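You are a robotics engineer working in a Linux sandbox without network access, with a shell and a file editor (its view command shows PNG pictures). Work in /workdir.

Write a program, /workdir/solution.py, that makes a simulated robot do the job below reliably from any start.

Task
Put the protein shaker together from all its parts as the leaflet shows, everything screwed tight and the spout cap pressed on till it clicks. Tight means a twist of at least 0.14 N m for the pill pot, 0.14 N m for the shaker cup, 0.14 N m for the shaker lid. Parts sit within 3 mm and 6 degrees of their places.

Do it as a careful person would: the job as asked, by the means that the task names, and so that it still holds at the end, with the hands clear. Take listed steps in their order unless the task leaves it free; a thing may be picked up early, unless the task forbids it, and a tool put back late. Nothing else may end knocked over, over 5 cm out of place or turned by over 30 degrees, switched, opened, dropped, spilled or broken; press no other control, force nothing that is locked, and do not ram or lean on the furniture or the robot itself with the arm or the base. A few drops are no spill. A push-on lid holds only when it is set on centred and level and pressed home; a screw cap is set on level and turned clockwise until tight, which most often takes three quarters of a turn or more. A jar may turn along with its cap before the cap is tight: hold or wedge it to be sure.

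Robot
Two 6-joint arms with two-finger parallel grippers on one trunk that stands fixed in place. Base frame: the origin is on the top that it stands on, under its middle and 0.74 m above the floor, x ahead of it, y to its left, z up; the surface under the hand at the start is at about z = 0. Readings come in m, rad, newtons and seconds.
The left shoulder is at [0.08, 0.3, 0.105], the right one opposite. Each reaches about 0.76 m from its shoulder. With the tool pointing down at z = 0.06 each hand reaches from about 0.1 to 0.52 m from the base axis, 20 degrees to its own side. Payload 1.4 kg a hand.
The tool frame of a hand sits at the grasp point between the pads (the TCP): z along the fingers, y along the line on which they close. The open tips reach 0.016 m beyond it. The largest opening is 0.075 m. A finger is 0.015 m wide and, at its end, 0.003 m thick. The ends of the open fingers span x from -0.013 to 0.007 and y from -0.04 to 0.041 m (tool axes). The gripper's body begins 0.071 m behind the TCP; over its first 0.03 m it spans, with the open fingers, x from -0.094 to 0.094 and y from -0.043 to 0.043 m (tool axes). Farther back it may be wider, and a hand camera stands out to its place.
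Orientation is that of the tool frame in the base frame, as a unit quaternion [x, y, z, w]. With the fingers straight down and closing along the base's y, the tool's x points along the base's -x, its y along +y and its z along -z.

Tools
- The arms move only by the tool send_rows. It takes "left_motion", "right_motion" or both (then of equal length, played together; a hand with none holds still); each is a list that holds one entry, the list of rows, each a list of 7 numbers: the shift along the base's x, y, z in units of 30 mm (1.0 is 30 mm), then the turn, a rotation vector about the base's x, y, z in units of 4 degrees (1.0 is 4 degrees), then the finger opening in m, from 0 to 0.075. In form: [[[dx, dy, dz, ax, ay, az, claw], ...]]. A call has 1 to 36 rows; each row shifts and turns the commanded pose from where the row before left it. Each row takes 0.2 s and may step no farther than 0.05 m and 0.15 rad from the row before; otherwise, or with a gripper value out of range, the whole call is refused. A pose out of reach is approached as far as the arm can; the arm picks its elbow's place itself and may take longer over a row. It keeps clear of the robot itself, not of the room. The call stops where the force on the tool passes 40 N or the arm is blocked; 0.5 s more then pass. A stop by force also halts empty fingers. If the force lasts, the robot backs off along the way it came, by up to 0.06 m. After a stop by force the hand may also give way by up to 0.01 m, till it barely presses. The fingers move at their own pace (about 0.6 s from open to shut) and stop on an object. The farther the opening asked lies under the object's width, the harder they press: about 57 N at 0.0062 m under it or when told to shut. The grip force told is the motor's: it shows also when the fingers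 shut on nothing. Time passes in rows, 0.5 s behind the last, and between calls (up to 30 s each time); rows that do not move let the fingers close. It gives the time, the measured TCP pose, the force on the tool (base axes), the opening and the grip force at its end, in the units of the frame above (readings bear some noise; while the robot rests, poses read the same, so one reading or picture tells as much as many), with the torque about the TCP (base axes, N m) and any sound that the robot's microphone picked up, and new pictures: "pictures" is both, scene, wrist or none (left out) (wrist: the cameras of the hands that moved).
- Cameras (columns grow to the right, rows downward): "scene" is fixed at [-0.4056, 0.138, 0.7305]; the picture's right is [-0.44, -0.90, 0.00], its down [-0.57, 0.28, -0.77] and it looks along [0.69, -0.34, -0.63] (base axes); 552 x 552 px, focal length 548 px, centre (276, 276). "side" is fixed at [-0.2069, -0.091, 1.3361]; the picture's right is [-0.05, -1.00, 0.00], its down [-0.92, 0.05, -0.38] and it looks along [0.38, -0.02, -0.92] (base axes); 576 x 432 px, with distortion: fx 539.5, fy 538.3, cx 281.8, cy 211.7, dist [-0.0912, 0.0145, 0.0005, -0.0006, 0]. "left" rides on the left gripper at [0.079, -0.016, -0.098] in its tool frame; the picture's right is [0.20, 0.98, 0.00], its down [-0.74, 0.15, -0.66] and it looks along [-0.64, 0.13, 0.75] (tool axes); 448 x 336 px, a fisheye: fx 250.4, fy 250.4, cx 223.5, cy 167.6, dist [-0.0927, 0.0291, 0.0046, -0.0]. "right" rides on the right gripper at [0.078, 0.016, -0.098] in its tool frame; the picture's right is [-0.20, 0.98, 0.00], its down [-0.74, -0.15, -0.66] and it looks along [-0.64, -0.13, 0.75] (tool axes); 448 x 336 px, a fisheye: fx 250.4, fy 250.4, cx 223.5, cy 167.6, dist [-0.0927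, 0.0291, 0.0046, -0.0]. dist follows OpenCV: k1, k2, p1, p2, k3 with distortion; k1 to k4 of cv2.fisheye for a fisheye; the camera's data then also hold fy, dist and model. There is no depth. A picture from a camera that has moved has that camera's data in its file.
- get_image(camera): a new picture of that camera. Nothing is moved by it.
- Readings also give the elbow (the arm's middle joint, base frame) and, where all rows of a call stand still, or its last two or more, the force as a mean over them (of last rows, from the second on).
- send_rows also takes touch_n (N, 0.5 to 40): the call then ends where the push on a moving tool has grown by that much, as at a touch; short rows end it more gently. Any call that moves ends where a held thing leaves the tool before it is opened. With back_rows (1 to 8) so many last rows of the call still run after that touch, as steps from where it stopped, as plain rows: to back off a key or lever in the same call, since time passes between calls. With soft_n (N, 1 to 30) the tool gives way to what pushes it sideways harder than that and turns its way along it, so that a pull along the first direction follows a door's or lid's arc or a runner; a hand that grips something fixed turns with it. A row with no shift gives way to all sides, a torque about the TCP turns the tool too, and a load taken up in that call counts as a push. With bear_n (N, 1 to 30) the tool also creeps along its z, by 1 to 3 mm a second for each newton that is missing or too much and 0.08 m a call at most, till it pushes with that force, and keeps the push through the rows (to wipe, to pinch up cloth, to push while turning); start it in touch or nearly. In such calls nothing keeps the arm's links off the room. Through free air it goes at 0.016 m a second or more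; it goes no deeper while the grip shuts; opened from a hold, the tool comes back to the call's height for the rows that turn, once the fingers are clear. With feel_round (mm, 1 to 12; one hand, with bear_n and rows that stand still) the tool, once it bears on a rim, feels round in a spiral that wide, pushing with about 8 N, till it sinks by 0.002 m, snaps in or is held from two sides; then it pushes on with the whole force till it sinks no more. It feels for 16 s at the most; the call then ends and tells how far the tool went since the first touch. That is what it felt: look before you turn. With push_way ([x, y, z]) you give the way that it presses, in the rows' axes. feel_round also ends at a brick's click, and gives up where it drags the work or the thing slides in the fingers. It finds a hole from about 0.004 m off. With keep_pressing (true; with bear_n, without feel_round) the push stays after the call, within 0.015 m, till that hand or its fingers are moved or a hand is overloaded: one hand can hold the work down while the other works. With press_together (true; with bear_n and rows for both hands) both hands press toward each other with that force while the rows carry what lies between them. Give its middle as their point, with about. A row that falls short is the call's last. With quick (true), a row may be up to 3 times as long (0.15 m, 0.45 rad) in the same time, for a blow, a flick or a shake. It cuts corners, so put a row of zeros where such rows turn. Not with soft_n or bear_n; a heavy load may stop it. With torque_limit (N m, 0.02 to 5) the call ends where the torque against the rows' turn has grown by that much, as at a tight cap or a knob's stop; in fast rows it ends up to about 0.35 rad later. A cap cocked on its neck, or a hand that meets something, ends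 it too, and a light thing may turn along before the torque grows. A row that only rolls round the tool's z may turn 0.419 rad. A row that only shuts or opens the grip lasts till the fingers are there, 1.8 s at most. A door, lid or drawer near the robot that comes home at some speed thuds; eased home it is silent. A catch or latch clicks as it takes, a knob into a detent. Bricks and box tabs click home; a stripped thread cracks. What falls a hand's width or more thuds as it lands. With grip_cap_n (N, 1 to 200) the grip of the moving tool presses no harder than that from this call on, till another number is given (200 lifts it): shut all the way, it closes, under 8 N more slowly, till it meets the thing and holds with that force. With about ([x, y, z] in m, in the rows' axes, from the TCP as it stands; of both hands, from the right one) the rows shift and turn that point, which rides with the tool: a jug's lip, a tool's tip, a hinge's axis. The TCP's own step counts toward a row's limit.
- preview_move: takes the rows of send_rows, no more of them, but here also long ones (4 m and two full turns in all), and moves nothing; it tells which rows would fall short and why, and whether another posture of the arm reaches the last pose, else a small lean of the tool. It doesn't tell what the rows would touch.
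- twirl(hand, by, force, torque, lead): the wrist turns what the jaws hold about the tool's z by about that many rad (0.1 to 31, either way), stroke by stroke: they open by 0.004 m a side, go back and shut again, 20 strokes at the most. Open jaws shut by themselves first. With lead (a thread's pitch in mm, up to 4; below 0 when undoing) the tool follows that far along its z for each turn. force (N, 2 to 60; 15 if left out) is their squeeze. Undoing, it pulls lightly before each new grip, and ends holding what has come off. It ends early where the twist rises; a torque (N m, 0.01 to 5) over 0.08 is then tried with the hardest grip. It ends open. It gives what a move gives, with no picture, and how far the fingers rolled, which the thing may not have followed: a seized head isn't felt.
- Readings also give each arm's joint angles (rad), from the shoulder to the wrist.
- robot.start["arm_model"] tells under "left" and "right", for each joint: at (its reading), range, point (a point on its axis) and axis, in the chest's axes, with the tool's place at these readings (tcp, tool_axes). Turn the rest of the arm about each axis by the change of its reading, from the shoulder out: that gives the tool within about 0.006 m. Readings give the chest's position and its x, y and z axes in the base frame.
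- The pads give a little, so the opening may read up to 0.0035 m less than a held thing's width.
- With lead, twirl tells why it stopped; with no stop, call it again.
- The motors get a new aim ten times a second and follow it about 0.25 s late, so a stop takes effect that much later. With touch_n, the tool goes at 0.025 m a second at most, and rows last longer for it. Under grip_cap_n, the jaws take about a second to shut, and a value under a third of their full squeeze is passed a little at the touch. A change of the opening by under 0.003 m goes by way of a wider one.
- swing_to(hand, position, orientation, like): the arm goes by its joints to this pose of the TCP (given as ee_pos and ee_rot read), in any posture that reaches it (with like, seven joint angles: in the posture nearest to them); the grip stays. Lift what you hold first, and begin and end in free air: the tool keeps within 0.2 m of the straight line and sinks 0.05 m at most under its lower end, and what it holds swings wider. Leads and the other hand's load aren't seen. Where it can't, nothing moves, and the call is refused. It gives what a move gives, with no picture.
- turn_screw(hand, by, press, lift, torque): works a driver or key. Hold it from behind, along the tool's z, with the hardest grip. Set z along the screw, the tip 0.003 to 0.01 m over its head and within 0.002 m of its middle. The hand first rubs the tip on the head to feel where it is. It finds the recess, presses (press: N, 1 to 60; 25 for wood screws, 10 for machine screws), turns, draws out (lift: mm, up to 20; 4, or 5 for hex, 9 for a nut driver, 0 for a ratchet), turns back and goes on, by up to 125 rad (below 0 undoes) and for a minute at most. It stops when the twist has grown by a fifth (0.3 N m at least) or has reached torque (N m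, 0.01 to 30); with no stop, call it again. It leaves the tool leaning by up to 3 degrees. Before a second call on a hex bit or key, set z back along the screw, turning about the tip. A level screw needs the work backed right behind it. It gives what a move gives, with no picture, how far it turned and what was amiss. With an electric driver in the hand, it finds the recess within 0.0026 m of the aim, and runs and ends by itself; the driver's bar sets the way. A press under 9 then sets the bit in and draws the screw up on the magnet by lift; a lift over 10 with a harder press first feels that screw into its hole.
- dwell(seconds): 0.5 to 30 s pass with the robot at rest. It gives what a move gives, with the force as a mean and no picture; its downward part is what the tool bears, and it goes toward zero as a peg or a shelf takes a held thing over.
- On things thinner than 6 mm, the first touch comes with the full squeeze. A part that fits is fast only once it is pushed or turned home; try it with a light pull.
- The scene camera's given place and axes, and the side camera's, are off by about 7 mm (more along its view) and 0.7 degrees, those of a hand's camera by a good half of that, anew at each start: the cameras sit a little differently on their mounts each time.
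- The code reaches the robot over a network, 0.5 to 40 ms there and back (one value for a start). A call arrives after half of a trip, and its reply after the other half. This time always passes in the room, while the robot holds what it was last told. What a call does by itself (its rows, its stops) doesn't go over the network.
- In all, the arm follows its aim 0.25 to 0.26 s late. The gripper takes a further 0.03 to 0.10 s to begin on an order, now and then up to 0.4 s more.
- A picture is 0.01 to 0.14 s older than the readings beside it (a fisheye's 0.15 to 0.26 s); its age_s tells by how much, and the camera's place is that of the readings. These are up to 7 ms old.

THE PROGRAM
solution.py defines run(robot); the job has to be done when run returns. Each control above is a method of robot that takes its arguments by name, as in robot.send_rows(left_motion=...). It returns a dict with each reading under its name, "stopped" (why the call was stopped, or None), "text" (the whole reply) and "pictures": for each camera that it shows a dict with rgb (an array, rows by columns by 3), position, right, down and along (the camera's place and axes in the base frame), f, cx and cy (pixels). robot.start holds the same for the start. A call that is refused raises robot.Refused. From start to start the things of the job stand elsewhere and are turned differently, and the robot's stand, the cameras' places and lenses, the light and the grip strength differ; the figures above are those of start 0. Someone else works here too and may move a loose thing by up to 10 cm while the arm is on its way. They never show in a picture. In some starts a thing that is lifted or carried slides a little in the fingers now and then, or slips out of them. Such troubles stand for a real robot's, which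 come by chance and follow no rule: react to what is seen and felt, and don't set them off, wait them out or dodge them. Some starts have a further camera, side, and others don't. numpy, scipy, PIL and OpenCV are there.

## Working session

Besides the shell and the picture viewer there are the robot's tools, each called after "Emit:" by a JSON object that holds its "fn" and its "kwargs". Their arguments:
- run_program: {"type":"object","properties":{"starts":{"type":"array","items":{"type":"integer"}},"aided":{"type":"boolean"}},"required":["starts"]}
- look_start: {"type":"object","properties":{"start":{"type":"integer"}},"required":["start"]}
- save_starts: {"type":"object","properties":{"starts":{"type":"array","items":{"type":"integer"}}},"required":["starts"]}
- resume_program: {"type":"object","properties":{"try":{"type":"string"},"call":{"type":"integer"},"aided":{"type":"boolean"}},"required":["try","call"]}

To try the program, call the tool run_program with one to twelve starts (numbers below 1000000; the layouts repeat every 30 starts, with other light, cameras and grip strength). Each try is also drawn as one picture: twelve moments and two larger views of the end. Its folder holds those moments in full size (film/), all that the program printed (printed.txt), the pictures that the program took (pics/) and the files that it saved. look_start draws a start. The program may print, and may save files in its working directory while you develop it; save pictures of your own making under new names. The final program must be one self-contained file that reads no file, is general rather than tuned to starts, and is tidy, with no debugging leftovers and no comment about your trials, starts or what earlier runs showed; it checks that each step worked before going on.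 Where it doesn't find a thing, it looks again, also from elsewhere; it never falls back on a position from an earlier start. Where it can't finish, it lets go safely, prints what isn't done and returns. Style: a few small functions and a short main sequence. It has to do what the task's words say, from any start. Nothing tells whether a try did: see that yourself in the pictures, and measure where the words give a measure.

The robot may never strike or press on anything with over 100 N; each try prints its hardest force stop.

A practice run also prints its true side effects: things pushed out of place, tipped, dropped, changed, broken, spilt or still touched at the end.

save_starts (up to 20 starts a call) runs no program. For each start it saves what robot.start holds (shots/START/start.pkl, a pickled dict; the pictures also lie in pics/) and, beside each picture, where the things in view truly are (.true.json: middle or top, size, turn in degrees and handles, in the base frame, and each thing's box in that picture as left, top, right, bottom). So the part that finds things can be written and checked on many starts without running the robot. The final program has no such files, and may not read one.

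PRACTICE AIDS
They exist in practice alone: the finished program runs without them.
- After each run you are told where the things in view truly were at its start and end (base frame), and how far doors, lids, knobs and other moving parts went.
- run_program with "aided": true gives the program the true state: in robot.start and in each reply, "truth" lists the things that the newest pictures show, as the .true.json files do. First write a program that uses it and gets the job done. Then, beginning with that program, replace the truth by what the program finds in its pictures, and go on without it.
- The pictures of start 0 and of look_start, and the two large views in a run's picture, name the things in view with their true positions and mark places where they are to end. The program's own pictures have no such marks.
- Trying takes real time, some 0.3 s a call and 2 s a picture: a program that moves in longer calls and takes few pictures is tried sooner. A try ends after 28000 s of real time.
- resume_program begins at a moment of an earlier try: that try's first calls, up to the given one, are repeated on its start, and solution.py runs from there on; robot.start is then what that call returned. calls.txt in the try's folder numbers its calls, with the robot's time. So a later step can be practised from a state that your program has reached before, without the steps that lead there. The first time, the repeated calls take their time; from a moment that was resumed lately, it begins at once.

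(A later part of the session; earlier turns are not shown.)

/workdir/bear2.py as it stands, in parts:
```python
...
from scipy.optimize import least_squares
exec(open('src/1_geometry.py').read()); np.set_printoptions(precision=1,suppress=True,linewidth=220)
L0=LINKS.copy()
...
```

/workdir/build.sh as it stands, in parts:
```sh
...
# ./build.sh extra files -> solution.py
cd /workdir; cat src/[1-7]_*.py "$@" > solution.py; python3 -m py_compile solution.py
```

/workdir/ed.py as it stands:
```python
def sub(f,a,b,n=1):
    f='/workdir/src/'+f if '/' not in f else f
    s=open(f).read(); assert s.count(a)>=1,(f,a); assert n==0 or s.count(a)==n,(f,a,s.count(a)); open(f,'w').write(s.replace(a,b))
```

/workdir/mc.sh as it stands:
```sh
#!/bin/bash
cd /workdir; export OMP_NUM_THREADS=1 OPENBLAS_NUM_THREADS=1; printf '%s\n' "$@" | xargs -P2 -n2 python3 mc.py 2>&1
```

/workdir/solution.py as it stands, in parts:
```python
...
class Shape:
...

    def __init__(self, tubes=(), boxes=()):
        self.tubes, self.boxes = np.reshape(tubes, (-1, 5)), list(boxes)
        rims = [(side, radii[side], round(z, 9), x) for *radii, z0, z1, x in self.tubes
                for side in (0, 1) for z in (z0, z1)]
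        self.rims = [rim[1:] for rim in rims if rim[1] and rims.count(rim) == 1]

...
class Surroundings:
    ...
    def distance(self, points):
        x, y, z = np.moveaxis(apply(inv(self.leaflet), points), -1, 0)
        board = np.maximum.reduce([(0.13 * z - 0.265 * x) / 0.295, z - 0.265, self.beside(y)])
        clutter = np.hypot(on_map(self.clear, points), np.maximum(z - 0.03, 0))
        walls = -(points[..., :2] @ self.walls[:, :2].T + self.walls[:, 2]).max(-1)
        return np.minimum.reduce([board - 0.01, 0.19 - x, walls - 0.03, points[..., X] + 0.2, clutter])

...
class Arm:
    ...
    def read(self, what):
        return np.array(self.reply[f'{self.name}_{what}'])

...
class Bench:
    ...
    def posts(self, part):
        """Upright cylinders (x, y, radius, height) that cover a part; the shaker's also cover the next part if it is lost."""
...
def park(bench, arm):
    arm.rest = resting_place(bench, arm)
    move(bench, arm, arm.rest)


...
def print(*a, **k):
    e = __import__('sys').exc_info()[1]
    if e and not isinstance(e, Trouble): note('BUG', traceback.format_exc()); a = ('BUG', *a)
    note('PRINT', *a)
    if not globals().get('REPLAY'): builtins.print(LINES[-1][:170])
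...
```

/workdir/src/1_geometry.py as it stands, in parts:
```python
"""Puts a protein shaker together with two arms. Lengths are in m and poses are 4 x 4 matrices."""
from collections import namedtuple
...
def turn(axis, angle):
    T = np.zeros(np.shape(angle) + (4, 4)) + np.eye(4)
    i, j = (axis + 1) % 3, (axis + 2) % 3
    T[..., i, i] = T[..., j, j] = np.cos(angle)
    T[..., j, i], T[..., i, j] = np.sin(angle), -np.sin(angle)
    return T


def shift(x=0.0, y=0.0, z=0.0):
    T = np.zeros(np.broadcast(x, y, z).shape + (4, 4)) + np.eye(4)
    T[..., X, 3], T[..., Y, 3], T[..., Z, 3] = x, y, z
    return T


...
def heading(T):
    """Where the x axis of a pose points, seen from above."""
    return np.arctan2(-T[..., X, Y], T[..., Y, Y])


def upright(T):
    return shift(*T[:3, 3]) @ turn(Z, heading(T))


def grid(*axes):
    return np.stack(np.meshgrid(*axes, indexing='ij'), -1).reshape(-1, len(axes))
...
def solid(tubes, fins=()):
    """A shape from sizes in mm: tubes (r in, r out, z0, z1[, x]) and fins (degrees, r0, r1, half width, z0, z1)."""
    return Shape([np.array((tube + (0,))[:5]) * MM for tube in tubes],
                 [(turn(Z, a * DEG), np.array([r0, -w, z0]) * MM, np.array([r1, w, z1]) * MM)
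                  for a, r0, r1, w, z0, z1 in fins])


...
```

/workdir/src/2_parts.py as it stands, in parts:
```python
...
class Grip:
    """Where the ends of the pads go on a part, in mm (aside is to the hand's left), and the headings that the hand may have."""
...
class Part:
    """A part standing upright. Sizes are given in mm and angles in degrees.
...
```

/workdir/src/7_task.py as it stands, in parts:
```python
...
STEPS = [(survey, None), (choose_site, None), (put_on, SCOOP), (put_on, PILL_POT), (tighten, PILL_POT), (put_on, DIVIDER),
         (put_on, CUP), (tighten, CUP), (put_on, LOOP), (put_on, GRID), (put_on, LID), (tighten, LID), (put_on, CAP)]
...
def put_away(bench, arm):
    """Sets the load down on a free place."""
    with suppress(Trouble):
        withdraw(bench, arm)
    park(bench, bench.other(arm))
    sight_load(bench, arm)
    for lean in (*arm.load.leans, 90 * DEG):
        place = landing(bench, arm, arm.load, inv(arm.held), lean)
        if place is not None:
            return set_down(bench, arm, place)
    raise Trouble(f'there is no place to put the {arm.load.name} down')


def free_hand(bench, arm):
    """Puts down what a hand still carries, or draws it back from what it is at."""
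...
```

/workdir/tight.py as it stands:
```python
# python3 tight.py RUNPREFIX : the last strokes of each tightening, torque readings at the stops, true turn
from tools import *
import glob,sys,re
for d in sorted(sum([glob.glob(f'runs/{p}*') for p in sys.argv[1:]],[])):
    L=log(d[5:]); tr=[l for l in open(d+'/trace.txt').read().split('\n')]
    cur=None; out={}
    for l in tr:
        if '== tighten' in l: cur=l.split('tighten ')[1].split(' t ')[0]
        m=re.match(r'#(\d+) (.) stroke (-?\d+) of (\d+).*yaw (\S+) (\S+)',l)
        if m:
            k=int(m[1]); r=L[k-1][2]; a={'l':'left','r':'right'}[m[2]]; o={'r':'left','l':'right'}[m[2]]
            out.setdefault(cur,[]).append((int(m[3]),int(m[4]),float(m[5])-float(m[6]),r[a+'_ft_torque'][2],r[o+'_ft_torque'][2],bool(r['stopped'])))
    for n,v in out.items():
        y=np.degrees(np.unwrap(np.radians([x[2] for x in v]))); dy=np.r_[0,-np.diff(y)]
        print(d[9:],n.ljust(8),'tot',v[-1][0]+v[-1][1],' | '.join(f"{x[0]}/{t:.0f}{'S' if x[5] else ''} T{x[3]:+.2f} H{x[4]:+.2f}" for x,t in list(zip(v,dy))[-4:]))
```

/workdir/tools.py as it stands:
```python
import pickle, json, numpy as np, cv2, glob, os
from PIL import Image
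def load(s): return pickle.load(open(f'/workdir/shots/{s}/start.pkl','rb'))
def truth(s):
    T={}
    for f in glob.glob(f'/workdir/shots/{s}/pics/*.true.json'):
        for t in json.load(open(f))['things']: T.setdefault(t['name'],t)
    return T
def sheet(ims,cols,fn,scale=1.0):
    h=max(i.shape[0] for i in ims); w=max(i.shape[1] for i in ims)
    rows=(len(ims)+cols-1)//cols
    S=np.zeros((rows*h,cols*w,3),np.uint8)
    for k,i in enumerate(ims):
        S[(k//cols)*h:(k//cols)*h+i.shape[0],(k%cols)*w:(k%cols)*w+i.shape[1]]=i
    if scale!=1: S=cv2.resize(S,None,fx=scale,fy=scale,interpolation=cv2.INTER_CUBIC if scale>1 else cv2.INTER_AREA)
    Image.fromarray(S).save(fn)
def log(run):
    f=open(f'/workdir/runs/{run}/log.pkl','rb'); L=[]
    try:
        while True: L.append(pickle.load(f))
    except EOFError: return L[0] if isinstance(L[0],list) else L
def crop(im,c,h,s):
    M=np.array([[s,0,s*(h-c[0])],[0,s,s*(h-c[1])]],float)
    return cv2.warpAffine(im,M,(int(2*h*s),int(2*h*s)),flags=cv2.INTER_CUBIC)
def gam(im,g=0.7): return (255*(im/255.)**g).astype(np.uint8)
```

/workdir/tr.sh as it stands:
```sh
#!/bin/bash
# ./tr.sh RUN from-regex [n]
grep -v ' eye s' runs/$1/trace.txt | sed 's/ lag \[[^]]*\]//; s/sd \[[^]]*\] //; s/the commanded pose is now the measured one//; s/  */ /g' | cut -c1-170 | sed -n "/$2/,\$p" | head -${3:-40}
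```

Emit:
{"fn": "run_program", "kwargs": {"starts": [60,77,69,81,35,40,53,57], "aided": true}}

```text
start 60: the program ran to its end; ended at 1454 s after 853 calls; force stops 0; side effects: none; picture: runs/040_start60/film.png
truly, at the start (base frame, m): powder pot middle [0.306, -0.023, 0.025], turned 176.0 degrees; powder scoop middle [0.09, 0.122, 0.022], turned 77.0 degrees; pill divider middle [0.113, -0.162, 0.012], turned -63.0 degrees; carry loop middle [0.449, -0.112, 0.004], turned -62.0 degrees; mixing grid middle [0.276, -0.129, 0.01], turned -45.0 degrees; pill pot middle [0.14, -0.072, 0.019], turned -137.0 degrees; shaker cup middle [0.544, -0.204, 0.081], turned 151.0 degrees; shaker lid middle [0.363, -0.274, 0.016], turned -121.0 degrees; spout cap middle [0.225, -0.217, 0.01], turned 156.0 degrees; red day pod middle [0.508, -0.446, 0.014], turned -41.0 degrees; green day pod middle [0.566, -0.388, 0.014], turned -48.0 degrees; blue day pod middle [0.624, -0.33, 0.014], turned -39.0 degrees; leaflet middle [0.475, 0.112, 0.133], turned -48.0 degrees; yellow day pod middle [0.558, -0.496, 0.014], turned -43.0 degrees; purple day pod middle [0.616, -0.438, 0.014], turned -47.0 degrees; pink day pod middle [0.674, -0.38, 0.014], turned -42.0 degrees
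truly, at the end (base frame, m): powder pot middle [0.333, -0.072, 0.025], turned 151.0 degrees; carry loop middle [0.328, -0.084, 0.218], turned -110.0 degrees; mixing grid middle [0.333, -0.072, 0.234], turned -33.0 degrees; pill pot middle [0.333, -0.072, 0.059], turned -3.0 degrees; shaker cup middle [0.333, -0.072, 0.151], turned -4.0 degrees; shaker lid middle [0.333, -0.072, 0.239], turned 28.0 degrees; spout cap middle [0.333, -0.072, 0.249], turned -144.0 degrees; leaflet middle [0.475, 0.112, 0.133], turned -48.0 degrees; red day pod middle [0.508, -0.446, 0.014], turned -41.0 degrees; green day pod middle [0.566, -0.388, 0.014], turned -48.0 degrees; yellow day pod middle [0.558, -0.496, 0.014], turned -43.0 degrees
#274 PRINT Trouble: the divider is not where it was.
#489 PRINT FORCED DROP carry loop [ 390.5 -391.2  230.3]
#491 PRINT Trouble: the held thing left the tool.
#624 PRINT FORCED DROP lid [ 364.1 -244.5  155.4]
#626 PRINT Trouble: the held thing left the tool.
#853 PRINT The shaker is put together.
calls 854 cpu 233

start 77: the program ran to its end; ended at 1378 s after 839 calls; force stops 0; side effects: none; picture: runs/040_start77/film.png
truly, at the start (base frame, m): powder pot middle [0.256, 0.309, 0.025], turned 6.0 degrees; powder scoop middle [0.206, 0.152, 0.022], turned 54.0 degrees; pill divider middle [0.467, 0.242, 0.012], turned 100.0 degrees; carry loop middle [0.148, 0.015, 0.004], turned 165.0 degrees; mixing grid middle [0.433, 0.314, 0.01], turned 85.0 degrees; pill pot middle [0.293, 0.515, 0.019], turned 97.0 degrees; shaker cup middle [0.391, 0.178, 0.081], turned 142.0 degrees; shaker lid middle [0.295, 0.13, 0.016], turned -35.0 degrees; spout cap middle [0.345, 0.003, 0.01], turned 88.0 degrees; pink day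 pod middle [0.408, -0.295, 0.014], turned -87.0 degrees; blue day pod middle [0.408, -0.225, 0.014], turned -84.0 degrees; purple day pod middle [0.326, -0.295, 0.014], turned -92.0 degrees; orange day pod middle [0.49, -0.26, 0.014], turned -95.0 degrees; green day pod middle [0.326, -0.225, 0.014], turned -93.0 degrees; yellow day pod middle [0.244, -0.295, 0.014], turned -88.0 degrees; red day pod middle [0.244, -0.225, 0.014], turned -86.0 degrees
truly, at the end (base frame, m): powder pot middle [0.264, -0.029, 0.025], turned 45.0 degrees; carry loop middle [0.256, -0.041, 0.218], turned -121.0 degrees; mixing grid middle [0.264, -0.03, 0.234], turned 23.0 degrees; pill pot middle [0.264, -0.029, 0.059], turned 60.0 degrees; shaker cup middle [0.264, -0.029, 0.151], turned -85.0 degrees; shaker lid middle [0.264, -0.029, 0.239], turned 111.0 degrees; spout cap middle [0.264, -0.029, 0.249], turned 148.0 degrees; yellow day pod middle [0.244, -0.295, 0.014], turned -88.0 degrees; purple day pod middle [0.326, -0.295, 0.014], turned -92.0 degrees; red day pod middle [0.244, -0.225, 0.014], turned -86.0 degrees; green day pod middle [0.326, -0.225, 0.014], turned -93.0 degrees; pink day pod middle [0.408, -0.295, 0.014], turned -87.0 degrees; pill caddy middle [0.288, -0.5, 0.009], turned -90.0 degrees; caddy handle middle [0.414, -0.5, 0.032], turned -90.0 degrees; blue day pod middle [0.408, -0.225, 0.014], turned -84.0 degrees; orange day pod middle [0.49, -0.26, 0.014], turned -95.0 degrees
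#480 PRINT FORCED DROP carry loop [179.2  39.1 148.3]
#482 PRINT Trouble: the held thing left the tool.
#626 PRINT FORCED DROP lid [325.3  88.3 190.5]
#628 PRINT Trouble: the held thing left the tool.
#839 PRINT The shaker is put together.
calls 840 cpu 175

start 69: the program ran to its end; ended at 1409 s after 873 calls; force stops 0; side effects: none; picture: runs/040_start69/film.png
truly, at the start (base frame, m): powder pot middle [0.268, 0.112, 0.025], turned -103.0 degrees; powder scoop middle [0.545, 0.167, 0.022], turned -17.0 degrees; pill divider middle [0.48, -0.154, 0.012], turned -50.0 degrees; carry loop middle [0.435, -0.001, 0.004], turned -98.0 degrees; mixing grid middle [0.332, -0.217, 0.01], turned 4.0 degrees; pill pot middle [0.379, 0.106, 0.019], turned -136.0 degrees; shaker cup middle [0.549, 0.009, 0.081], turned -78.0 degrees; shaker lid middle [0.241, 0.022, 0.016], turned -15.0 degrees; spout cap middle [0.4, -0.109, 0.01], turned -163.0 degrees; leaflet middle [0.353, 0.338, 0.133], turned -2.0 degrees
truly, at the end (base frame, m): powder pot middle [0.26, -0.181, 0.025], turned -87.0 degrees; carry loop middle [0.253, -0.191, 0.218], turned -123.0 degrees; mixing grid middle [0.259, -0.181, 0.234], turned -27.0 degrees; pill pot middle [0.26, -0.181, 0.059], turned 9.0 degrees; shaker cup middle [0.26, -0.181, 0.151], turned 101.0 degrees; shaker lid middle [0.26, -0.181, 0.239], turned 119.0 degrees; spout cap middle [0.26, -0.181, 0.249], turned 151.0 degrees; leaflet middle [0.353, 0.338, 0.133], turned -2.0 degrees
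#511 PRINT FORCED DROP carry loop [273.8  49.3 223. ]
#513 PRINT Trouble: the held thing left the tool.
#774 PRINT FORCED DROP spout cap [ 471.9 -242.   155.2]
#776 PRINT Trouble: the held thing left the tool.
#873 PRINT The shaker is put together.
calls 874 cpu 170

start 81: the program ran to its end; ended at 1778 s after 971 calls; force stops 0; side effects: none; picture: runs/040_start81/film.png
truly, at the start (base frame, m): powder pot middle [0.287, -0.088, 0.025], turned -91.0 degrees; powder scoop middle [0.466, -0.277, 0.022], turned 61.0 degrees; pill divider middle [0.436, -0.041, 0.012], turned -66.0 degrees; carry loop middle [0.144, -0.422, 0.004], turned -17.0 degrees; mixing grid middle [0.096, -0.129, 0.01], turned 138.0 degrees; pill pot middle [0.429, -0.153, 0.019], turned 88.0 degrees; shaker cup middle [0.291, -0.505, 0.081], turned 47.0 degrees; shaker lid middle [0.289, -0.302, 0.016], turned 155.0 degrees; spout cap middle [0.38, -0.492, 0.01], turned 81.0 degrees; red day pod middle [0.244, -0.625, 0.014], turned -86.0 degrees; yellow day pod middle [0.244, -0.695, 0.014], turned -88.0 degrees; green day pod middle [0.326, -0.625, 0.014], turned -93.0 degrees; purple day pod middle [0.326, -0.695, 0.014], turned -92.0 degrees; blue day pod middle [0.408, -0.625, 0.014], turned -84.0 degrees; pink day pod middle [0.408, -0.695, 0.014], turned -87.0 degrees; orange day pod middle [0.49, -0.66, 0.014], turned -95.0 degrees
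truly, at the end (base frame, m): powder pot middle [0.288, -0.091, 0.025], turned -101.0 degrees; carry loop middle [0.284, -0.103, 0.218], turned -106.0 degrees; mixing grid middle [0.287, -0.09, 0.234], turned 47.0 degrees; pill pot middle [0.288, -0.091, 0.059], turned -76.0 degrees; shaker cup middle [0.288, -0.091, 0.151], turned 132.0 degrees; shaker lid middle [0.288, -0.091, 0.239], turned 54.0 degrees; spout cap middle [0.288, -0.091, 0.249], turned 156.0 degrees; red day pod middle [0.244, -0.625, 0.014], turned -86.0 degrees; green day pod middle [0.326, -0.625, 0.014], turned -93.0 degrees; blue day pod middle [0.408, -0.625, 0.014], turned -84.0 degrees; yellow day pod middle [0.244, -0.695, 0.014], turned -88.0 degrees; purple day pod middle [0.326, -0.695, 0.014], turned -92.0 degrees
#117 PRINT FORCED DROP pill pot [ 310.2 -101.   119.6]
#119 PRINT Trouble: the held thing left the tool.
#414 PRINT FORCED DROP cup [ 359.  -356.2   99.6]
#416 PRINT Trouble: the held thing left the tool.
#451 PRINT Trouble: the cup is not where it was.
#629 PRINT Trouble: the carry loop is not where it was.
#772 PRINT Trouble: the lid is not where it was.
#971 PRINT The shaker is put together.
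calls 972 cpu 299

start 35: the program ran to its end; ended at 1338 s after 812 calls; force stops 0; side effects: none; picture: runs/040_start35/film.png
truly, at the start (base frame, m): powder pot middle [0.275, -0.103, 0.025], turned 138.0 degrees; powder scoop middle [0.303, -0.223, 0.022], turned 59.0 degrees; pill divider middle [0.422, -0.166, 0.012], turned 163.0 degrees; carry loop middle [0.369, -0.048, 0.004], turned -85.0 degrees; mixing grid middle [0.161, -0.232, 0.01], turned 7.0 degrees; pill pot middle [0.268, 0.072, 0.019], turned -29.0 degrees; shaker cup middle [0.326, -0.404, 0.081], turned 132.0 degrees; shaker lid middle [0.466, -0.268, 0.016], turned -89.0 degrees; spout cap middle [0.603, -0.357, 0.01], turned -87.0 degrees; leaflet middle [0.512, 0.096, 0.133], turned -45.0 degrees; red day pod middle [0.579, -0.517, 0.014], turned -41.0 degrees; green day pod middle [0.637, -0.459, 0.014], turned -48.0 degrees; blue day pod middle [0.695, -0.401, 0.014], turned -39.0 degrees; yellow day pod middle [0.629, -0.566, 0.014], turned -43.0 degrees; purple day pod middle [0.687, -0.508, 0.014], turned -47.0 degrees; pink day pod middle [0.745, -0.45, 0.014], turned -42.0 degrees
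truly, at the end (base frame, m): powder pot middle [0.28, -0.103, 0.025], turned 135.0 degrees; carry loop middle [0.267, -0.104, 0.218], turned -175.0 degrees; mixing grid middle [0.28, -0.103, 0.234], turned 50.0 degrees; pill pot middle [0.28, -0.103, 0.059], turned -136.0 degrees; shaker cup middle [0.28, -0.103, 0.151], turned 11.0 degrees; shaker lid middle [0.28, -0.103, 0.239], turned 136.0 degrees; spout cap middle [0.28, -0.103, 0.249], turned -43.0 degrees; leaflet middle [0.512, 0.096, 0.133], turned -45.0 degrees
#48 PRINT FORCED DROP scoop [ 300.  -234.2   46.7]
#50 PRINT Trouble: the held thing left the tool.
#593 PRINT FORCED DROP lid [ 337.7 -215.8  267.2]
#595 PRINT Trouble: the held thing left the tool.
#812 PRINT The shaker is put together.
calls 813 cpu 204

start 40: the program ran to its end; ended at 1479 s after 948 calls; force stops 0; side effects: none; picture: runs/040_start40/film.png
truly, at the start (base frame, m): powder pot middle [0.382, -0.348, 0.025], turned 169.0 degrees; powder scoop middle [0.294, -0.111, 0.022], turned -20.0 degrees; pill divider middle [0.367, -0.086, 0.012], turned -45.0 degrees; carry loop middle [0.23, -0.181, 0.004], turned 22.0 degrees; mixing grid middle [0.135, -0.218, 0.01], turned 123.0 degrees; pill pot middle [0.152, -0.042, 0.019], turned 84.0 degrees; shaker cup middle [0.357, -0.231, 0.081], turned 29.0 degrees; shaker lid middle [0.239, -0.315, 0.016], turned 97.0 degrees; spout cap middle [0.452, -0.281, 0.01], turned -158.0 degrees; green day pod middle [0.566, -0.459, 0.014], turned -48.0 degrees; red day pod middle [0.508, -0.517, 0.014], turned -41.0 degrees; blue day pod middle [0.624, -0.401, 0.014], turned -39.0 degrees; leaflet middle [0.486, 0.048, 0.133], turned -45.0 degrees; purple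 day pod middle [0.616, -0.508, 0.014], turned -47.0 degrees; yellow day pod middle [0.558, -0.566, 0.014], turned -43.0 degrees; pink day pod middle [0.674, -0.45, 0.014], turned -42.0 degrees
truly, at the end (base frame, m): powder pot middle [0.304, -0.036, 0.025], turned -113.0 degrees; carry loop middle [0.306, -0.023, 0.218], turned 85.0 degrees; mixing grid middle [0.305, -0.035, 0.234], turned 178.0 degrees; pill pot middle [0.304, -0.036, 0.059], turned 12.0 degrees; shaker cup middle [0.304, -0.036, 0.151], turned -131.0 degrees; shaker lid middle [0.304, -0.036, 0.239], turned -71.0 degrees; spout cap middle [0.304, -0.036, 0.249], turned -85.0 degrees; leaflet middle [0.486, 0.048, 0.133], turned -45.0 degrees; red day pod middle [0.508, -0.517, 0.014], turned -41.0 degrees; green day pod middle [0.566, -0.459, 0.014], turned -48.0 degrees
#366 PRINT FORCED DROP cup [ 354.1 -223.7   60.7]
#368 PRINT Trouble: the held thing left the tool.
#603 PRINT Trouble: the right hand has met something.
#865 PRINT FORCED DROP spout cap [ 484.8 -294.3  169.4]
#867 PRINT Trouble: the held thing left the tool.
#948 PRINT The shaker is put together.
calls 949 cpu 184

start 53: the program ran to its end; ended at 1301 s after 800 calls; force stops 0; side effects: none; picture: runs/040_start53/film.png
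truly, at the start (base frame, m): powder pot middle [0.314, 0.146, 0.025], turned -29.0 degrees; powder scoop middle [0.219, 0.142, 0.022], turned -26.0 degrees; pill divider middle [0.211, 0.236, 0.012], turned -98.0 degrees; carry loop middle [0.187, -0.157, 0.004], turned 39.0 degrees; mixing grid middle [0.411, 0.097, 0.01], turned 79.0 degrees; pill pot middle [0.337, 0.405, 0.019], turned -61.0 degrees; shaker cup middle [0.33, -0.13, 0.081], turned -116.0 degrees; shaker lid middle [0.449, -0.041, 0.016], turned 51.0 degrees; spout cap middle [0.293, -0.041, 0.01], turned -157.0 degrees; blue day pod middle [0.408, -0.325, 0.014], turned -84.0 degrees; green day pod middle [0.326, -0.325, 0.014], turned -93.0 degrees; pink day pod middle [0.408, -0.395, 0.014], turned -87.0 degrees; orange day pod middle [0.49, -0.36, 0.014], turned -95.0 degrees; purple day pod middle [0.326, -0.395, 0.014], turned -92.0 degrees; red day pod middle [0.244, -0.325, 0.014], turned -86.0 degrees; yellow day pod middle [0.244, -0.395, 0.014], turned -88.0 degrees
truly, at the end (base frame, m): powder pot middle [0.312, 0.145, 0.025], turned -33.0 degrees; carry loop middle [0.306, 0.156, 0.218], turned 120.0 degrees; mixing grid middle [0.312, 0.145, 0.234], turned 114.0 degrees; pill pot middle [0.312, 0.145, 0.059], turned 69.0 degrees; shaker cup middle [0.312, 0.145, 0.151], turned 92.0 degrees; shaker lid middle [0.312, 0.145, 0.239], turned -117.0 degrees; spout cap middle [0.312, 0.145, 0.249], turned -127.0 degrees; yellow day pod middle [0.244, -0.395, 0.014], turned -88.0 degrees; red day pod middle [0.244, -0.325, 0.014], turned -86.0 degrees; purple day pod middle [0.326, -0.395, 0.014], turned -92.0 degrees; green day pod middle [0.326, -0.325, 0.014], turned -93.0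 degrees; pink day pod middle [0.408, -0.395, 0.014], turned -87.0 degrees; blue day pod middle [0.408, -0.325, 0.014], turned -84.0 degrees; pill caddy middle [0.288, -0.6, 0.009], turned -90.0 degrees; orange day pod middle [0.49, -0.36, 0.014], turned -95.0 degrees; caddy handle middle [0.414, -0.6, 0.032], turned -90.0 degrees
#495 PRINT FORCED DROP mixing grid [471.1 211.5 135.4]
#497 PRINT Trouble: the held thing left the tool.
#588 PRINT FORCED DROP lid [420.1 -57.3  73.4]
#590 PRINT Trouble: the held thing left the tool.
#800 PRINT The shaker is put together.
calls 801 cpu 172

start 57: the program ran to its end; ended at 1586 s after 911 calls; force stops 0; side effects: none; picture: runs/040_start57/film.png
truly, at the start (base frame, m): powder pot middle [0.37, -0.07, 0.025], turned 60.0 degrees; powder scoop middle [0.252, 0.048, 0.022], turned -151.0 degrees; pill divider middle [0.245, 0.169, 0.012], turned 105.0 degrees; carry loop middle [0.198, -0.274, 0.004], turned 137.0 degrees; mixing grid middle [0.297, -0.152, 0.01], turned -124.0 degrees; pill pot middle [0.164, -0.175, 0.019], turned 127.0 degrees; shaker cup middle [0.424, -0.142, 0.081], turned -59.0 degrees; shaker lid middle [0.424, -0.26, 0.016], turned 135.0 degrees; spout cap middle [0.208, -0.001, 0.01], turned -12.0 degrees; red day pod middle [0.544, -0.482, 0.014], turned -41.0 degrees; green day pod middle [0.602, -0.424, 0.014], turned -48.0 degrees; blue day pod middle [0.66, -0.366, 0.014], turned -39.0 degrees; leaflet middle [0.492, 0.053, 0.133], turned -49.0 degrees; yellow day pod middle [0.593, -0.531, 0.014], turned -43.0 degrees; purple day pod middle [0.651, -0.473, 0.014], turned -47.0 degrees; pink day pod middle [0.709, -0.415, 0.014], turned -42.0 degrees
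truly, at the end (base frame, m): powder pot middle [0.325, -0.246, 0.025], turned -21.0 degrees; carry loop middle [0.312, -0.249, 0.218], turned -167.0 degrees; mixing grid middle [0.325, -0.247, 0.234], turned -141.0 degrees; pill pot middle [0.325, -0.246, 0.059], turned -161.0 degrees; shaker cup middle [0.325, -0.246, 0.151], turned 117.0 degrees; shaker lid middle [0.325, -0.246, 0.239], turned -104.0 degrees; spout cap middle [0.325, -0.246, 0.249], turned -52.0 degrees
#52 PRINT Trouble: the scoop is not where it was.
#153 PRINT FORCED DROP pill pot [ 241.8 -200.9   96.9]
#155 PRINT Trouble: the held thing left the tool.
#339 PRINT Trouble: the left arm cannot reach.
#820 PRINT FORCED DROP spout cap [ 312.9 -120.9  228.9]
#822 PRINT Trouble: the held thing left the tool.
#911 PRINT The shaker is put together.
calls 912 cpu 247
```

```bash
cd /workdir
./tr.sh 040_start40 '#5[6-9][0-9] ' 32; echo ------; ./tr.sh 040_start57 '#3[23][0-9] ' 16
```

```text
#560 r [ 1.1 0.6 25.5] F [-1.8 -2.1 -2.4] Tz 0.000 w 0.0572 true [-1.5 -1.3 27.1] tilt 1 0 yaw 60.0 -127.0
#563 r [-2.2 -1.8 21. ] F [1.9 2.4 2.3] Tz -0.030 w 0.0572 true [-1.5 -1.3 20.1] tilt 1 0 yaw 60.0 -127.0
#571 r [ 1.4 1.3 17.2] F [1.3 1.5 2.1] Tz -0.020 w 0.0572 true [-1.5 -0.3 18.1] tilt 1 0 yaw 60.0 -127.0
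#579 r [ 0. 1.3 20.9] F [-0.8 0.5 -1.3] Tz 0.020 w 0.0572 true [-2.5 -0.3 22.1] tilt 1 0 yaw 60.0 -127.0
#587 r [ 0.8 1. 18.9] F [1.7 1.6 2.4] Tz 0.010 w 0.0572 true [-1.5 -0.3 20.1] tilt 1 0 yaw 60.0 -127.0
#594 r [ 0.3 0.3 15.1] F [1.1 1.2 4.8] Tz -0.020 w 0.0572 true [-2.5 -2.3 16.1] tilt 2 0 yaw 60.0 -127.0
#602 r [ 0.3 0.3 14.9] F [0.7 1.8 4.4] Tz -0.020 w 0.0572 true [-2.5 -2.3 16.1] tilt 2 0 yaw 60.0 -127.0
#603 PRINT Trouble: the right hand has met something.
#629 look right carry loop [0.1 0.1 0.2] score 0.42 colour 1.00
#641 watch [-75. 42.] 0.280 worth 1.9 room 0.023 clear 0.020
#646 r [-0.5 1.6 33.4] F [0.8 2. 2.6] Tz -0.010 w 0.0572 true [ 0. 3. 33.1] tilt 1 0 yaw 90.0 -126.0
#646 watch [-30. 55.] 0.230 worth 1.2 room 0.016 clear 0.007
#652 r [ 1.6 0.6 23.6] F [ 0.3 -0.1 1.5] Tz -0.010 w 0.0572 true [ 2. 1. 23.1] tilt 1 0 yaw 90.0 -126.0
#660 r [-0.2 -1.1 19.6] F [-0.7 0.2 -0.7] Tz -0.040 w 0.0572 true [ 0. 0. 19.1] tilt 1 0 yaw 90.0 -126.0
#666 r [ 0.6 0.2 12.4] F [1.5 1.6 2.3] Tz 0.000 w 0.0572 true [ 1. 0. 12.1] tilt 1 0 yaw 90.0 -126.0
#667 r lowered [0. 0. 0.] F [2.1 1.3 2.5] Tz 0.000 w 0.0572 true [0. 0. 1.1] tilt 1 0 yaw 90.0 -126.0
#671 l seated [ 0.8 1.2 -0.9] F [-1.1 0.3 0. ] Tz -0.030 w 0.075 true [0. 0. 0.1] tilt 0 0 yaw 90.0 -126.0
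#671 == put_on mixing grid t 1077
#674 look left mixing grid [ 0.1 -0.1 0.1] score 0.55 colour 1.00
#687 watch [60. 55.] 0.230 worth 2.8 room 0.036 clear 0.010
#696 l [-0.7 2.3 22.8] F [ 1.7 -2.5 2.8] Tz -0.010 w 0.0104 true [-1. 3. 22.3] tilt 0 0 yaw -177.0 -126.0
#700 l [ 2.8 -2.7 14.8] F [-2.1 1.9 -1.3] Tz 0.000 w 0.0104 true [ 0. 1. 16.3] tilt 0 0 yaw -177.0 -126.0
#704 l [-1.4 1.3 11.1] F [ 0.1 1.2 -0.4] Tz -0.020 w 0.0104 true [-1. 2. 11.3] tilt 0 0 yaw -178.0 -126.0
#712 l [-0.7 0.5 10.4] F [ 0.5 -1.1 -0.5] Tz 0.010 w 0.0104 true [-1. 1. 10.3] tilt 0 0 yaw -178.0 -126.0
#720 l [ 0.6 -0.1 12.2] F [-0.7 1.1 -1.5] Tz -0.040 w 0.0104 true [ 0. 0. 12.3] tilt 1 0 yaw -178.0 -126.0
#724 l [-0.2 0.8 3. ] F [ 2.3 -2. 1.3] Tz 0.030 w 0.0104 true [0. 1. 3.3] tilt 0 0 yaw -178.0 -126.0
#730 l lowered [0. 0. 0.] F [-2. 2. -1.7] Tz -0.020 w 0.0104 true [0. 1. 2.3] tilt 0 0 yaw -178.0 -126.0
#734 l seated [ 0.4 0. -0.5] F [-2.1 2.2 -2.2] Tz -0.040 w 0.0185 true [0. 1. 0.3] tilt 0 0 yaw -177.0 -126.0
#734 == put_on lid t 1144
#737 look right lid [0.1 0. 0.2] score 0.40 colour 0.98
#751 watch [-75. 42.] 0.280 worth 2.6 room 0.026 clear 0.024
#760 r [ 1.7 3.8 38.9] F [-1.9 -2.4 -3.2] Tz 0.000 w 0.0216 true [ 2. 3. 38.5] tilt 1 0 yaw 112.0 -126.0
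------
#321 TEXT stopped in row 3 (left hand): the torque grew by the amount asked; 
#322 l stroke 1 of 547 [0. 0. 0.] F [-1.7 4.6 0.5] Tz -0.010 w 0.0488 true [0. 1. 0.] tilt 2 2 yaw -157.0 -17.0
#326 == put_on divider t 703
#326 relocate divider left -0.989 0.017
#329 look left divider [-0.1 0.2 -0. ] score 0.42 colour 0.69
#339 PRINT Trouble: the left arm cannot reach.
#366 look right divider [ 0.1 -0.1 0. ] score 0.49 colour 0.61
#374 watch [-60. 55.] 0.230 worth 2.7 room 0.024 clear 0.023
#382 r [ 0.6 0.3 40.7] F [ 1.2 1.1 -0.1] Tz -0.020 w 0.0104 true [ 0.6 0.7 41. ] tilt 1 0 yaw 31.0 -157.0
#390 r [ 0.8 0. 32.5] F [1.7 0. 1. ] Tz -0.050 w 0.0104 true [ 0.6 0.7 33. ] tilt 0 0 yaw 31.0 -157.0
#394 r [ 0.6 0.1 27.8] F [-0.9 -0.2 -1.2] Tz -0.030 w 0.0104 true [ 0.6 0.7 29. ] tilt 0 0 yaw 31.0 -157.0
#402 r [-0.3 -0.3 21.4] F [0.8 0.7 0.3] Tz -0.010 w 0.0104 true [-0.4 -0.3 21. ] tilt 1 0 yaw 31.0 -157.0
#406 r lowered [0. 0. 0.] F [2.4 0.1 0.2] Tz -0.010 w 0.0104 true [-0.4 -0.3 1. ] tilt 0 0 yaw 31.0 -157.0
#410 l seated [ 0.4 -0.7 -2.2] F [0.6 1. 0.5] Tz 0.000 w 0.0751 true [-0.4 -0.3 0. ] tilt 0 0 yaw 31.0 -157.0
#410 == put_on cup t 843
#413 look right cup [-0.2 -0. -0.2] score 0.36 colour 0.89
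```

```bash
cd /workdir; python3 tight.py 040 2>&1 | tail -30; grep -h "BUG\|LOAD NOT\|SLID\|leant\|hardest" runs/040*/trace.txt | cut -c1-150 | head -30
```

```text
start35 pill pot tot 543 60/59 T+0.05 H+0.01 | 59/59 T+0.32 H-0.23 | 6/5S T-0.05 H+0.06 | 1/-0S T-0.06 H+0.04
start35 cup      tot 541 89/89 T+0.06 H+0.00 | 88/88 T+0.26 H-0.15 | 6/5S T-0.07 H+0.12 | 1/-0S T-0.02 H-0.01
start35 lid      tot 548 80/79 T+0.04 H+0.00 | 68/65S T-0.03 H+0.02 | 1/-1S T-0.13 H+0.14 | 2/1S T-0.14 H+0.14
start40 pill pot tot 544 39/38 T+0.09 H-0.05 | 30/28S T-0.07 H+0.07 | 1/-0S T-0.05 H+0.01 | 1/-0S T-0.02 H-0.02
start40 cup      tot 544 79/79 T+0.06 H-0.02 | 66/65S T-0.04 H+0.00 | 1/-1S T-0.15 H+0.08 | 1/1S T-0.08 H+0.05
start40 lid      tot 539 89/90 T+0.04 H-0.01 | 88/88 T+0.22 H-0.19 | 3/1S T-0.19 H+0.13 | 2/-0S T-0.05 H+0.04
start53 pill pot tot 546 49/48 T+0.06 H+0.00 | 49/47 T+0.16 H-0.14 | 3/2S T+0.00 H+0.05 | 1/-0S T-0.01 H+0.01
start53 cup      tot 541 89/89 T+0.08 H-0.05 | 89/89 T+0.20 H-0.15 | 5/5S T-0.04 H+0.07 | 0/-2S T-0.16 H+0.07
start53 lid      tot 542 89/89 T+0.05 H-0.02 | 89/89 T+0.24 H-0.16 | 6/5S T-0.02 H+0.07 | 1/-1S T-0.12 H+0.17
start57 pill pot tot 548 50/49 T+0.06 H-0.06 | 49/46S T+0.01 H-0.01 | 1/-0S T-0.03 H+0.01 | 1/-0S T+0.01 H+0.00
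start57 cup      tot 543 49/49 T+0.09 H+0.00 | 48/47 T+0.30 H-0.25 | 3/3S T-0.13 H+0.17 | 2/-0S T+0.03 H-0.04
start57 lid      tot 542 60/59 T+0.04 H+0.04 | 59/59 T+0.17 H-0.14 | 4/3S T-0.08 H+0.08 | 1/-1S T-0.24 H+0.10
start60 pill pot tot 549 79/79 T+0.07 H-0.02 | 70/64S T-0.09 H+0.09 | 2/-0S T-0.10 H+0.03 | 2/1S T-0.03 H+0.07
start60 cup      tot 542 90/88 T+0.06 H+0.00 | 89/88 T+0.22 H-0.18 | 6/5S T-0.07 H+0.06 | 0/-1S T-0.12 H+0.08
start60 lid      tot 555 100/99 T+0.04 H-0.02 | 46/41S T-0.17 H+0.16 | 3/1S T-0.16 H+0.16 | 8/2S T-0.13 H+0.09
start69 pill pot tot 541 39/40 T+0.04 H-0.03 | 31/30S T-0.12 H+0.04 | 1/-2S T-0.11 H+0.02 | 2/-0S T-0.16 H+0.11
start69 cup      tot 544 70/69 T+0.07 H-0.02 | 56/54S T-0.08 H+0.03 | 1/1S T-0.11 H+0.07 | 0/-1S T-0.04 H+0.01
start69 lid      tot 544 60/59 T+0.08 H-0.04 | 59/59 T+0.22 H-0.19 | 5/5S T-0.05 H+0.12 | 1/-0S T-0.07 H+0.07
start77 pill pot tot 553 40/39 T-0.01 H-0.02 | 33/32S T-0.01 H-0.02 | 1/-0S T-0.10 H+0.04 | 2/-0S T-0.06 H+0.04
start77 cup      tot 544 69/69 T+0.04 H+0.03 | 57/56S T-0.02 H+0.04 | 1/-0S T-0.01 H+0.00 | 1/-1S T-0.11 H+0.07
start77 lid      tot 540 69/70 T+0.07 H-0.01 | 53/51S T-0.11 H+0.10 | 1/-1S T-0.23 H+0.15 | 2/-0S T-0.17 H+0.15
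start81 pill pot tot 552 60/58 T+0.07 H+0.00 | 60/55 T+0.12 H-0.11 | 13/12S T-0.05 H+0.06 | 1/-2S T-0.19 H+0.12
start81 cup      tot 540 89/90 T+0.02 H+0.05 | 89/90 T+0.24 H-0.18 | 3/1S T-0.11 H+0.06 | 1/-1S T-0.17 H+0.19
start81 lid      tot 544 79/79 T+0.08 H-0.01 | 64/60S T-0.19 H+0.14 | 3/1S T-0.16 H+0.12 | 2/-0S T-0.19 H+0.14
#772 SLID [ 0.7 -1.1  2.8] [-4.4  0.6  1.3] lean 1.0 score 0.73
#365 SLID [-13.   -1.3 -15.5] [ 12.5   1.3 -10.7] lean 0.7 score 0.31
#86 SLID [-1.6  1.8  1.7] [ 0.4 -0.2  0.5] lean 1.0 score 0.47
#602 SLID [ 0.9 -0.1  3.1] [-5.5 -4.1  1.5] lean 0.3 score 0.37
#85 SLID [-0.6  1.2  4.7] [ 0.5  0.7 -0.1] lean 0.6 score 0.53
#590 SLID [ 2.3 -1.2  0.7] [ 0.8  1.1 -0.8] lean 0.9 score 0.42
```

```bash
cd /workdir; python3 - <<'E'
from ed import sub
sub('7_task.py','''        with suppress(Trouble):
            free_hand(bench, arm)
            park(bench, arm)''','''        with suppress(Exception):
            free_hand(bench, arm)
            park(bench, arm)''')
E
cat > final.py <<'E'
# builds the clean solution.py from src/[1-7]_*.py and checks its names
import glob,re,ast,builtins,symtable
text=''.join(open(f).read() for f in sorted(glob.glob('src/[1-7]_*.py')))
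text=re.sub(r'(?m)^ +(note|trace|note_[a-z]+)\(.*\n','',text)
text=re.sub(r'\n+(# -{20,})',r'\n\n\n\1',text)
open('solution.py','w').write(text); tree=ast.parse(text)
top=symtable.symtable(text,'s','exec'); known={s.get_name() for s in top.get_symbols() if s.is_assigned() or s.is_imported() or s.is_namespace()}
loads={n.id for n in ast.walk(tree) if isinstance(n,ast.Name) and isinstance(n.ctx,ast.Load)}
def walk(t):
    for s in t.get_symbols():
        if s.is_global() and s.get_name() not in known and not hasattr(builtins,s.get_name()): print('UNDEFINED',t.get_name(),s.get_name())
    for c in t.get_children(): walk(c)
walk(top); print('unused globals',sorted(known-loads-{'run'}))
for f in ast.walk(tree):
    if isinstance(f,ast.FunctionDef):
        N=[n for n in ast.walk(f) if isinstance(n,ast.Name)]
        u=({n.id for n in N if isinstance(n.ctx,ast.Store)}|{a.arg for a in f.args.args})-{n.id for n in N if isinstance(n.ctx,ast.Load)}-{'_','self'}
        if u: print('unused in',f.name,u)
A=[n for n in ast.walk(tree) if isinstance(n,ast.Attribute)]; used={n.attr for n in A if isinstance(n.ctx,ast.Load)}
print('unused attrs',{n.attr for n in A if isinstance(n.ctx,ast.Store)}-used,{m.name for c in tree.body if isinstance(c,ast.ClassDef) for m in c.body if isinstance(m,ast.FunctionDef)}-used-{'__init__'})
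L=text.split('\n'); print(len(L),'lines; over 130:',[k+1 for k,l in enumerate(L) if len(l)>130])
E
python3 final.py; grep -n "truth\|open(\|pickle\|print(" solution.py; awk 'length>130 {print NR": "$0}' solution.py
```

```text
unused globals ['upright']
unused attrs set() set()
1896 lines; over 130: [226, 239, 1306, 1536, 1539]
1882:            print(f'Trouble: {trouble}.')
1895:    print('Not done: ' + ', '.join(left) + '.' if left else 'The shaker is put together.')
226: PILL_POT = Part('pill pot', 'orange', solid([(25.2, 29, 0, 9.5), (0, 29, 9.5, 12.3), (22.9, 29, 12.3, 28.1), (22.9, 24.4, 28.1, 37.7)]),
239: CAP = Part('spout cap', 'orange', solid([(11.3, 14.9, 0, 16.5), (0, 14.9, 16.5, 19.5)]), 238.5, Grip(13.3, 30), (34, 40, 47), Grip(10, 30), (90, 180))
1306:     clear = np.minimum(bench.surroundings.distance(spots + [0, 0, 0.02]), (cdist(spots[:, :2], posts[:, :2]) - posts[:, 2]).min(1))
1536:         return min(choice.room, 0.012) - 0.005 * abs(choice.tilt) - 0.004 * (choice.tilt < 0) - 0.004 * (choice.grip in part.spares)
1539:     choices = [max((best_pick(bench, arm, part, grip, tilt) for grip in grips for tilt in tilts), key=merit) for arm in bench.arms]
```

```bash
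cd /workdir; grep -n "upright(" src/*.py mc.py | grep -v keeps_ | head; python3 - <<'E'
from ed import sub
sub('1_geometry.py','''def upright(T):
    return shift(*T[:3, 3]) @ turn(Z, heading(T))


''','')
sub('1_geometry.py','''"""Puts a protein shaker together with two arms. Lengths are in m and poses are 4 x 4 matrices."""''','''"""Puts a protein shaker together with two arms, in the leaflet's order.

The parts are found by colour and measured by fitting their outlines to the pictures. Each is lined up over the shaker by
the cameras of both hands; one hand holds the shaker while the other screws. STEPS and run are at the end.
Lengths are in m and poses are 4 x 4 matrices.
"""''')
sub('2_parts.py','''PILL_POT = Part('pill pot', 'orange', solid([(25.2, 29, 0, 9.5), (0, 29, 9.5, 12.3), (22.9, 29, 12.3, 28.1), (22.9, 24.4, 28.1, 37.7)]),
''','''PILL_POT = Part('pill pot', 'orange',
                solid([(25.2, 29, 0, 9.5), (0, 29, 9.5, 12.3), (22.9, 29, 12.3, 28.1), (22.9, 24.4, 28.1, 37.7)]),
''')
sub('2_parts.py','''19.5)]), 238.5, Grip(13.3, 30)''','''19.5)]),
           238.5, Grip(13.3, 30)''')
sub('7_task.py','''    clear = np.minimum(bench.surroundings.distance(spots + [0, 0, 0.02]), (cdist(spots[:, :2], posts[:, :2]) - posts[:, 2]).min(1))
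''','''    apart = (cdist(spots[:, :2], posts[:, :2]) - posts[:, 2]).min(1)
    clear = np.minimum(bench.surroundings.distance(spots + [0, 0, 0.02]), apart)
''')
sub('7_task.py','''        return min(choice.room, 0.012) - 0.005 * abs(choice.tilt) - 0.004 * (choice.tilt < 0) - 0.004 * (choice.grip in part.spares)
''','''        awkward = int(choice.tilt < 0) + (choice.grip in part.spares)
        return min(choice.room, 0.012) - 0.005 * abs(choice.tilt) - 0.004 * awkward
''')
sub('7_task.py','''for tilt in tilts), key=merit) for arm in bench.arms]''','''for tilt in tilts), key=merit)
               for arm in bench.arms]''')
E
./build.sh src/dev.py; ./mc.sh 69:0 60:0; python3 final.py; python3 -c "import solution"; cp solution.py old/final_041.py
```

```text
src/1_geometry.py:67:def upright(T):
69:0 ok picks 11 room -2 cpu 44 ROUTE travel/pick/pick r 0.012  [24. -5.] [25 40]
60:0 ok picks 9 room 6 cpu 39 
unused globals []
unused attrs set() set()
1902 lines; over 130: []
```

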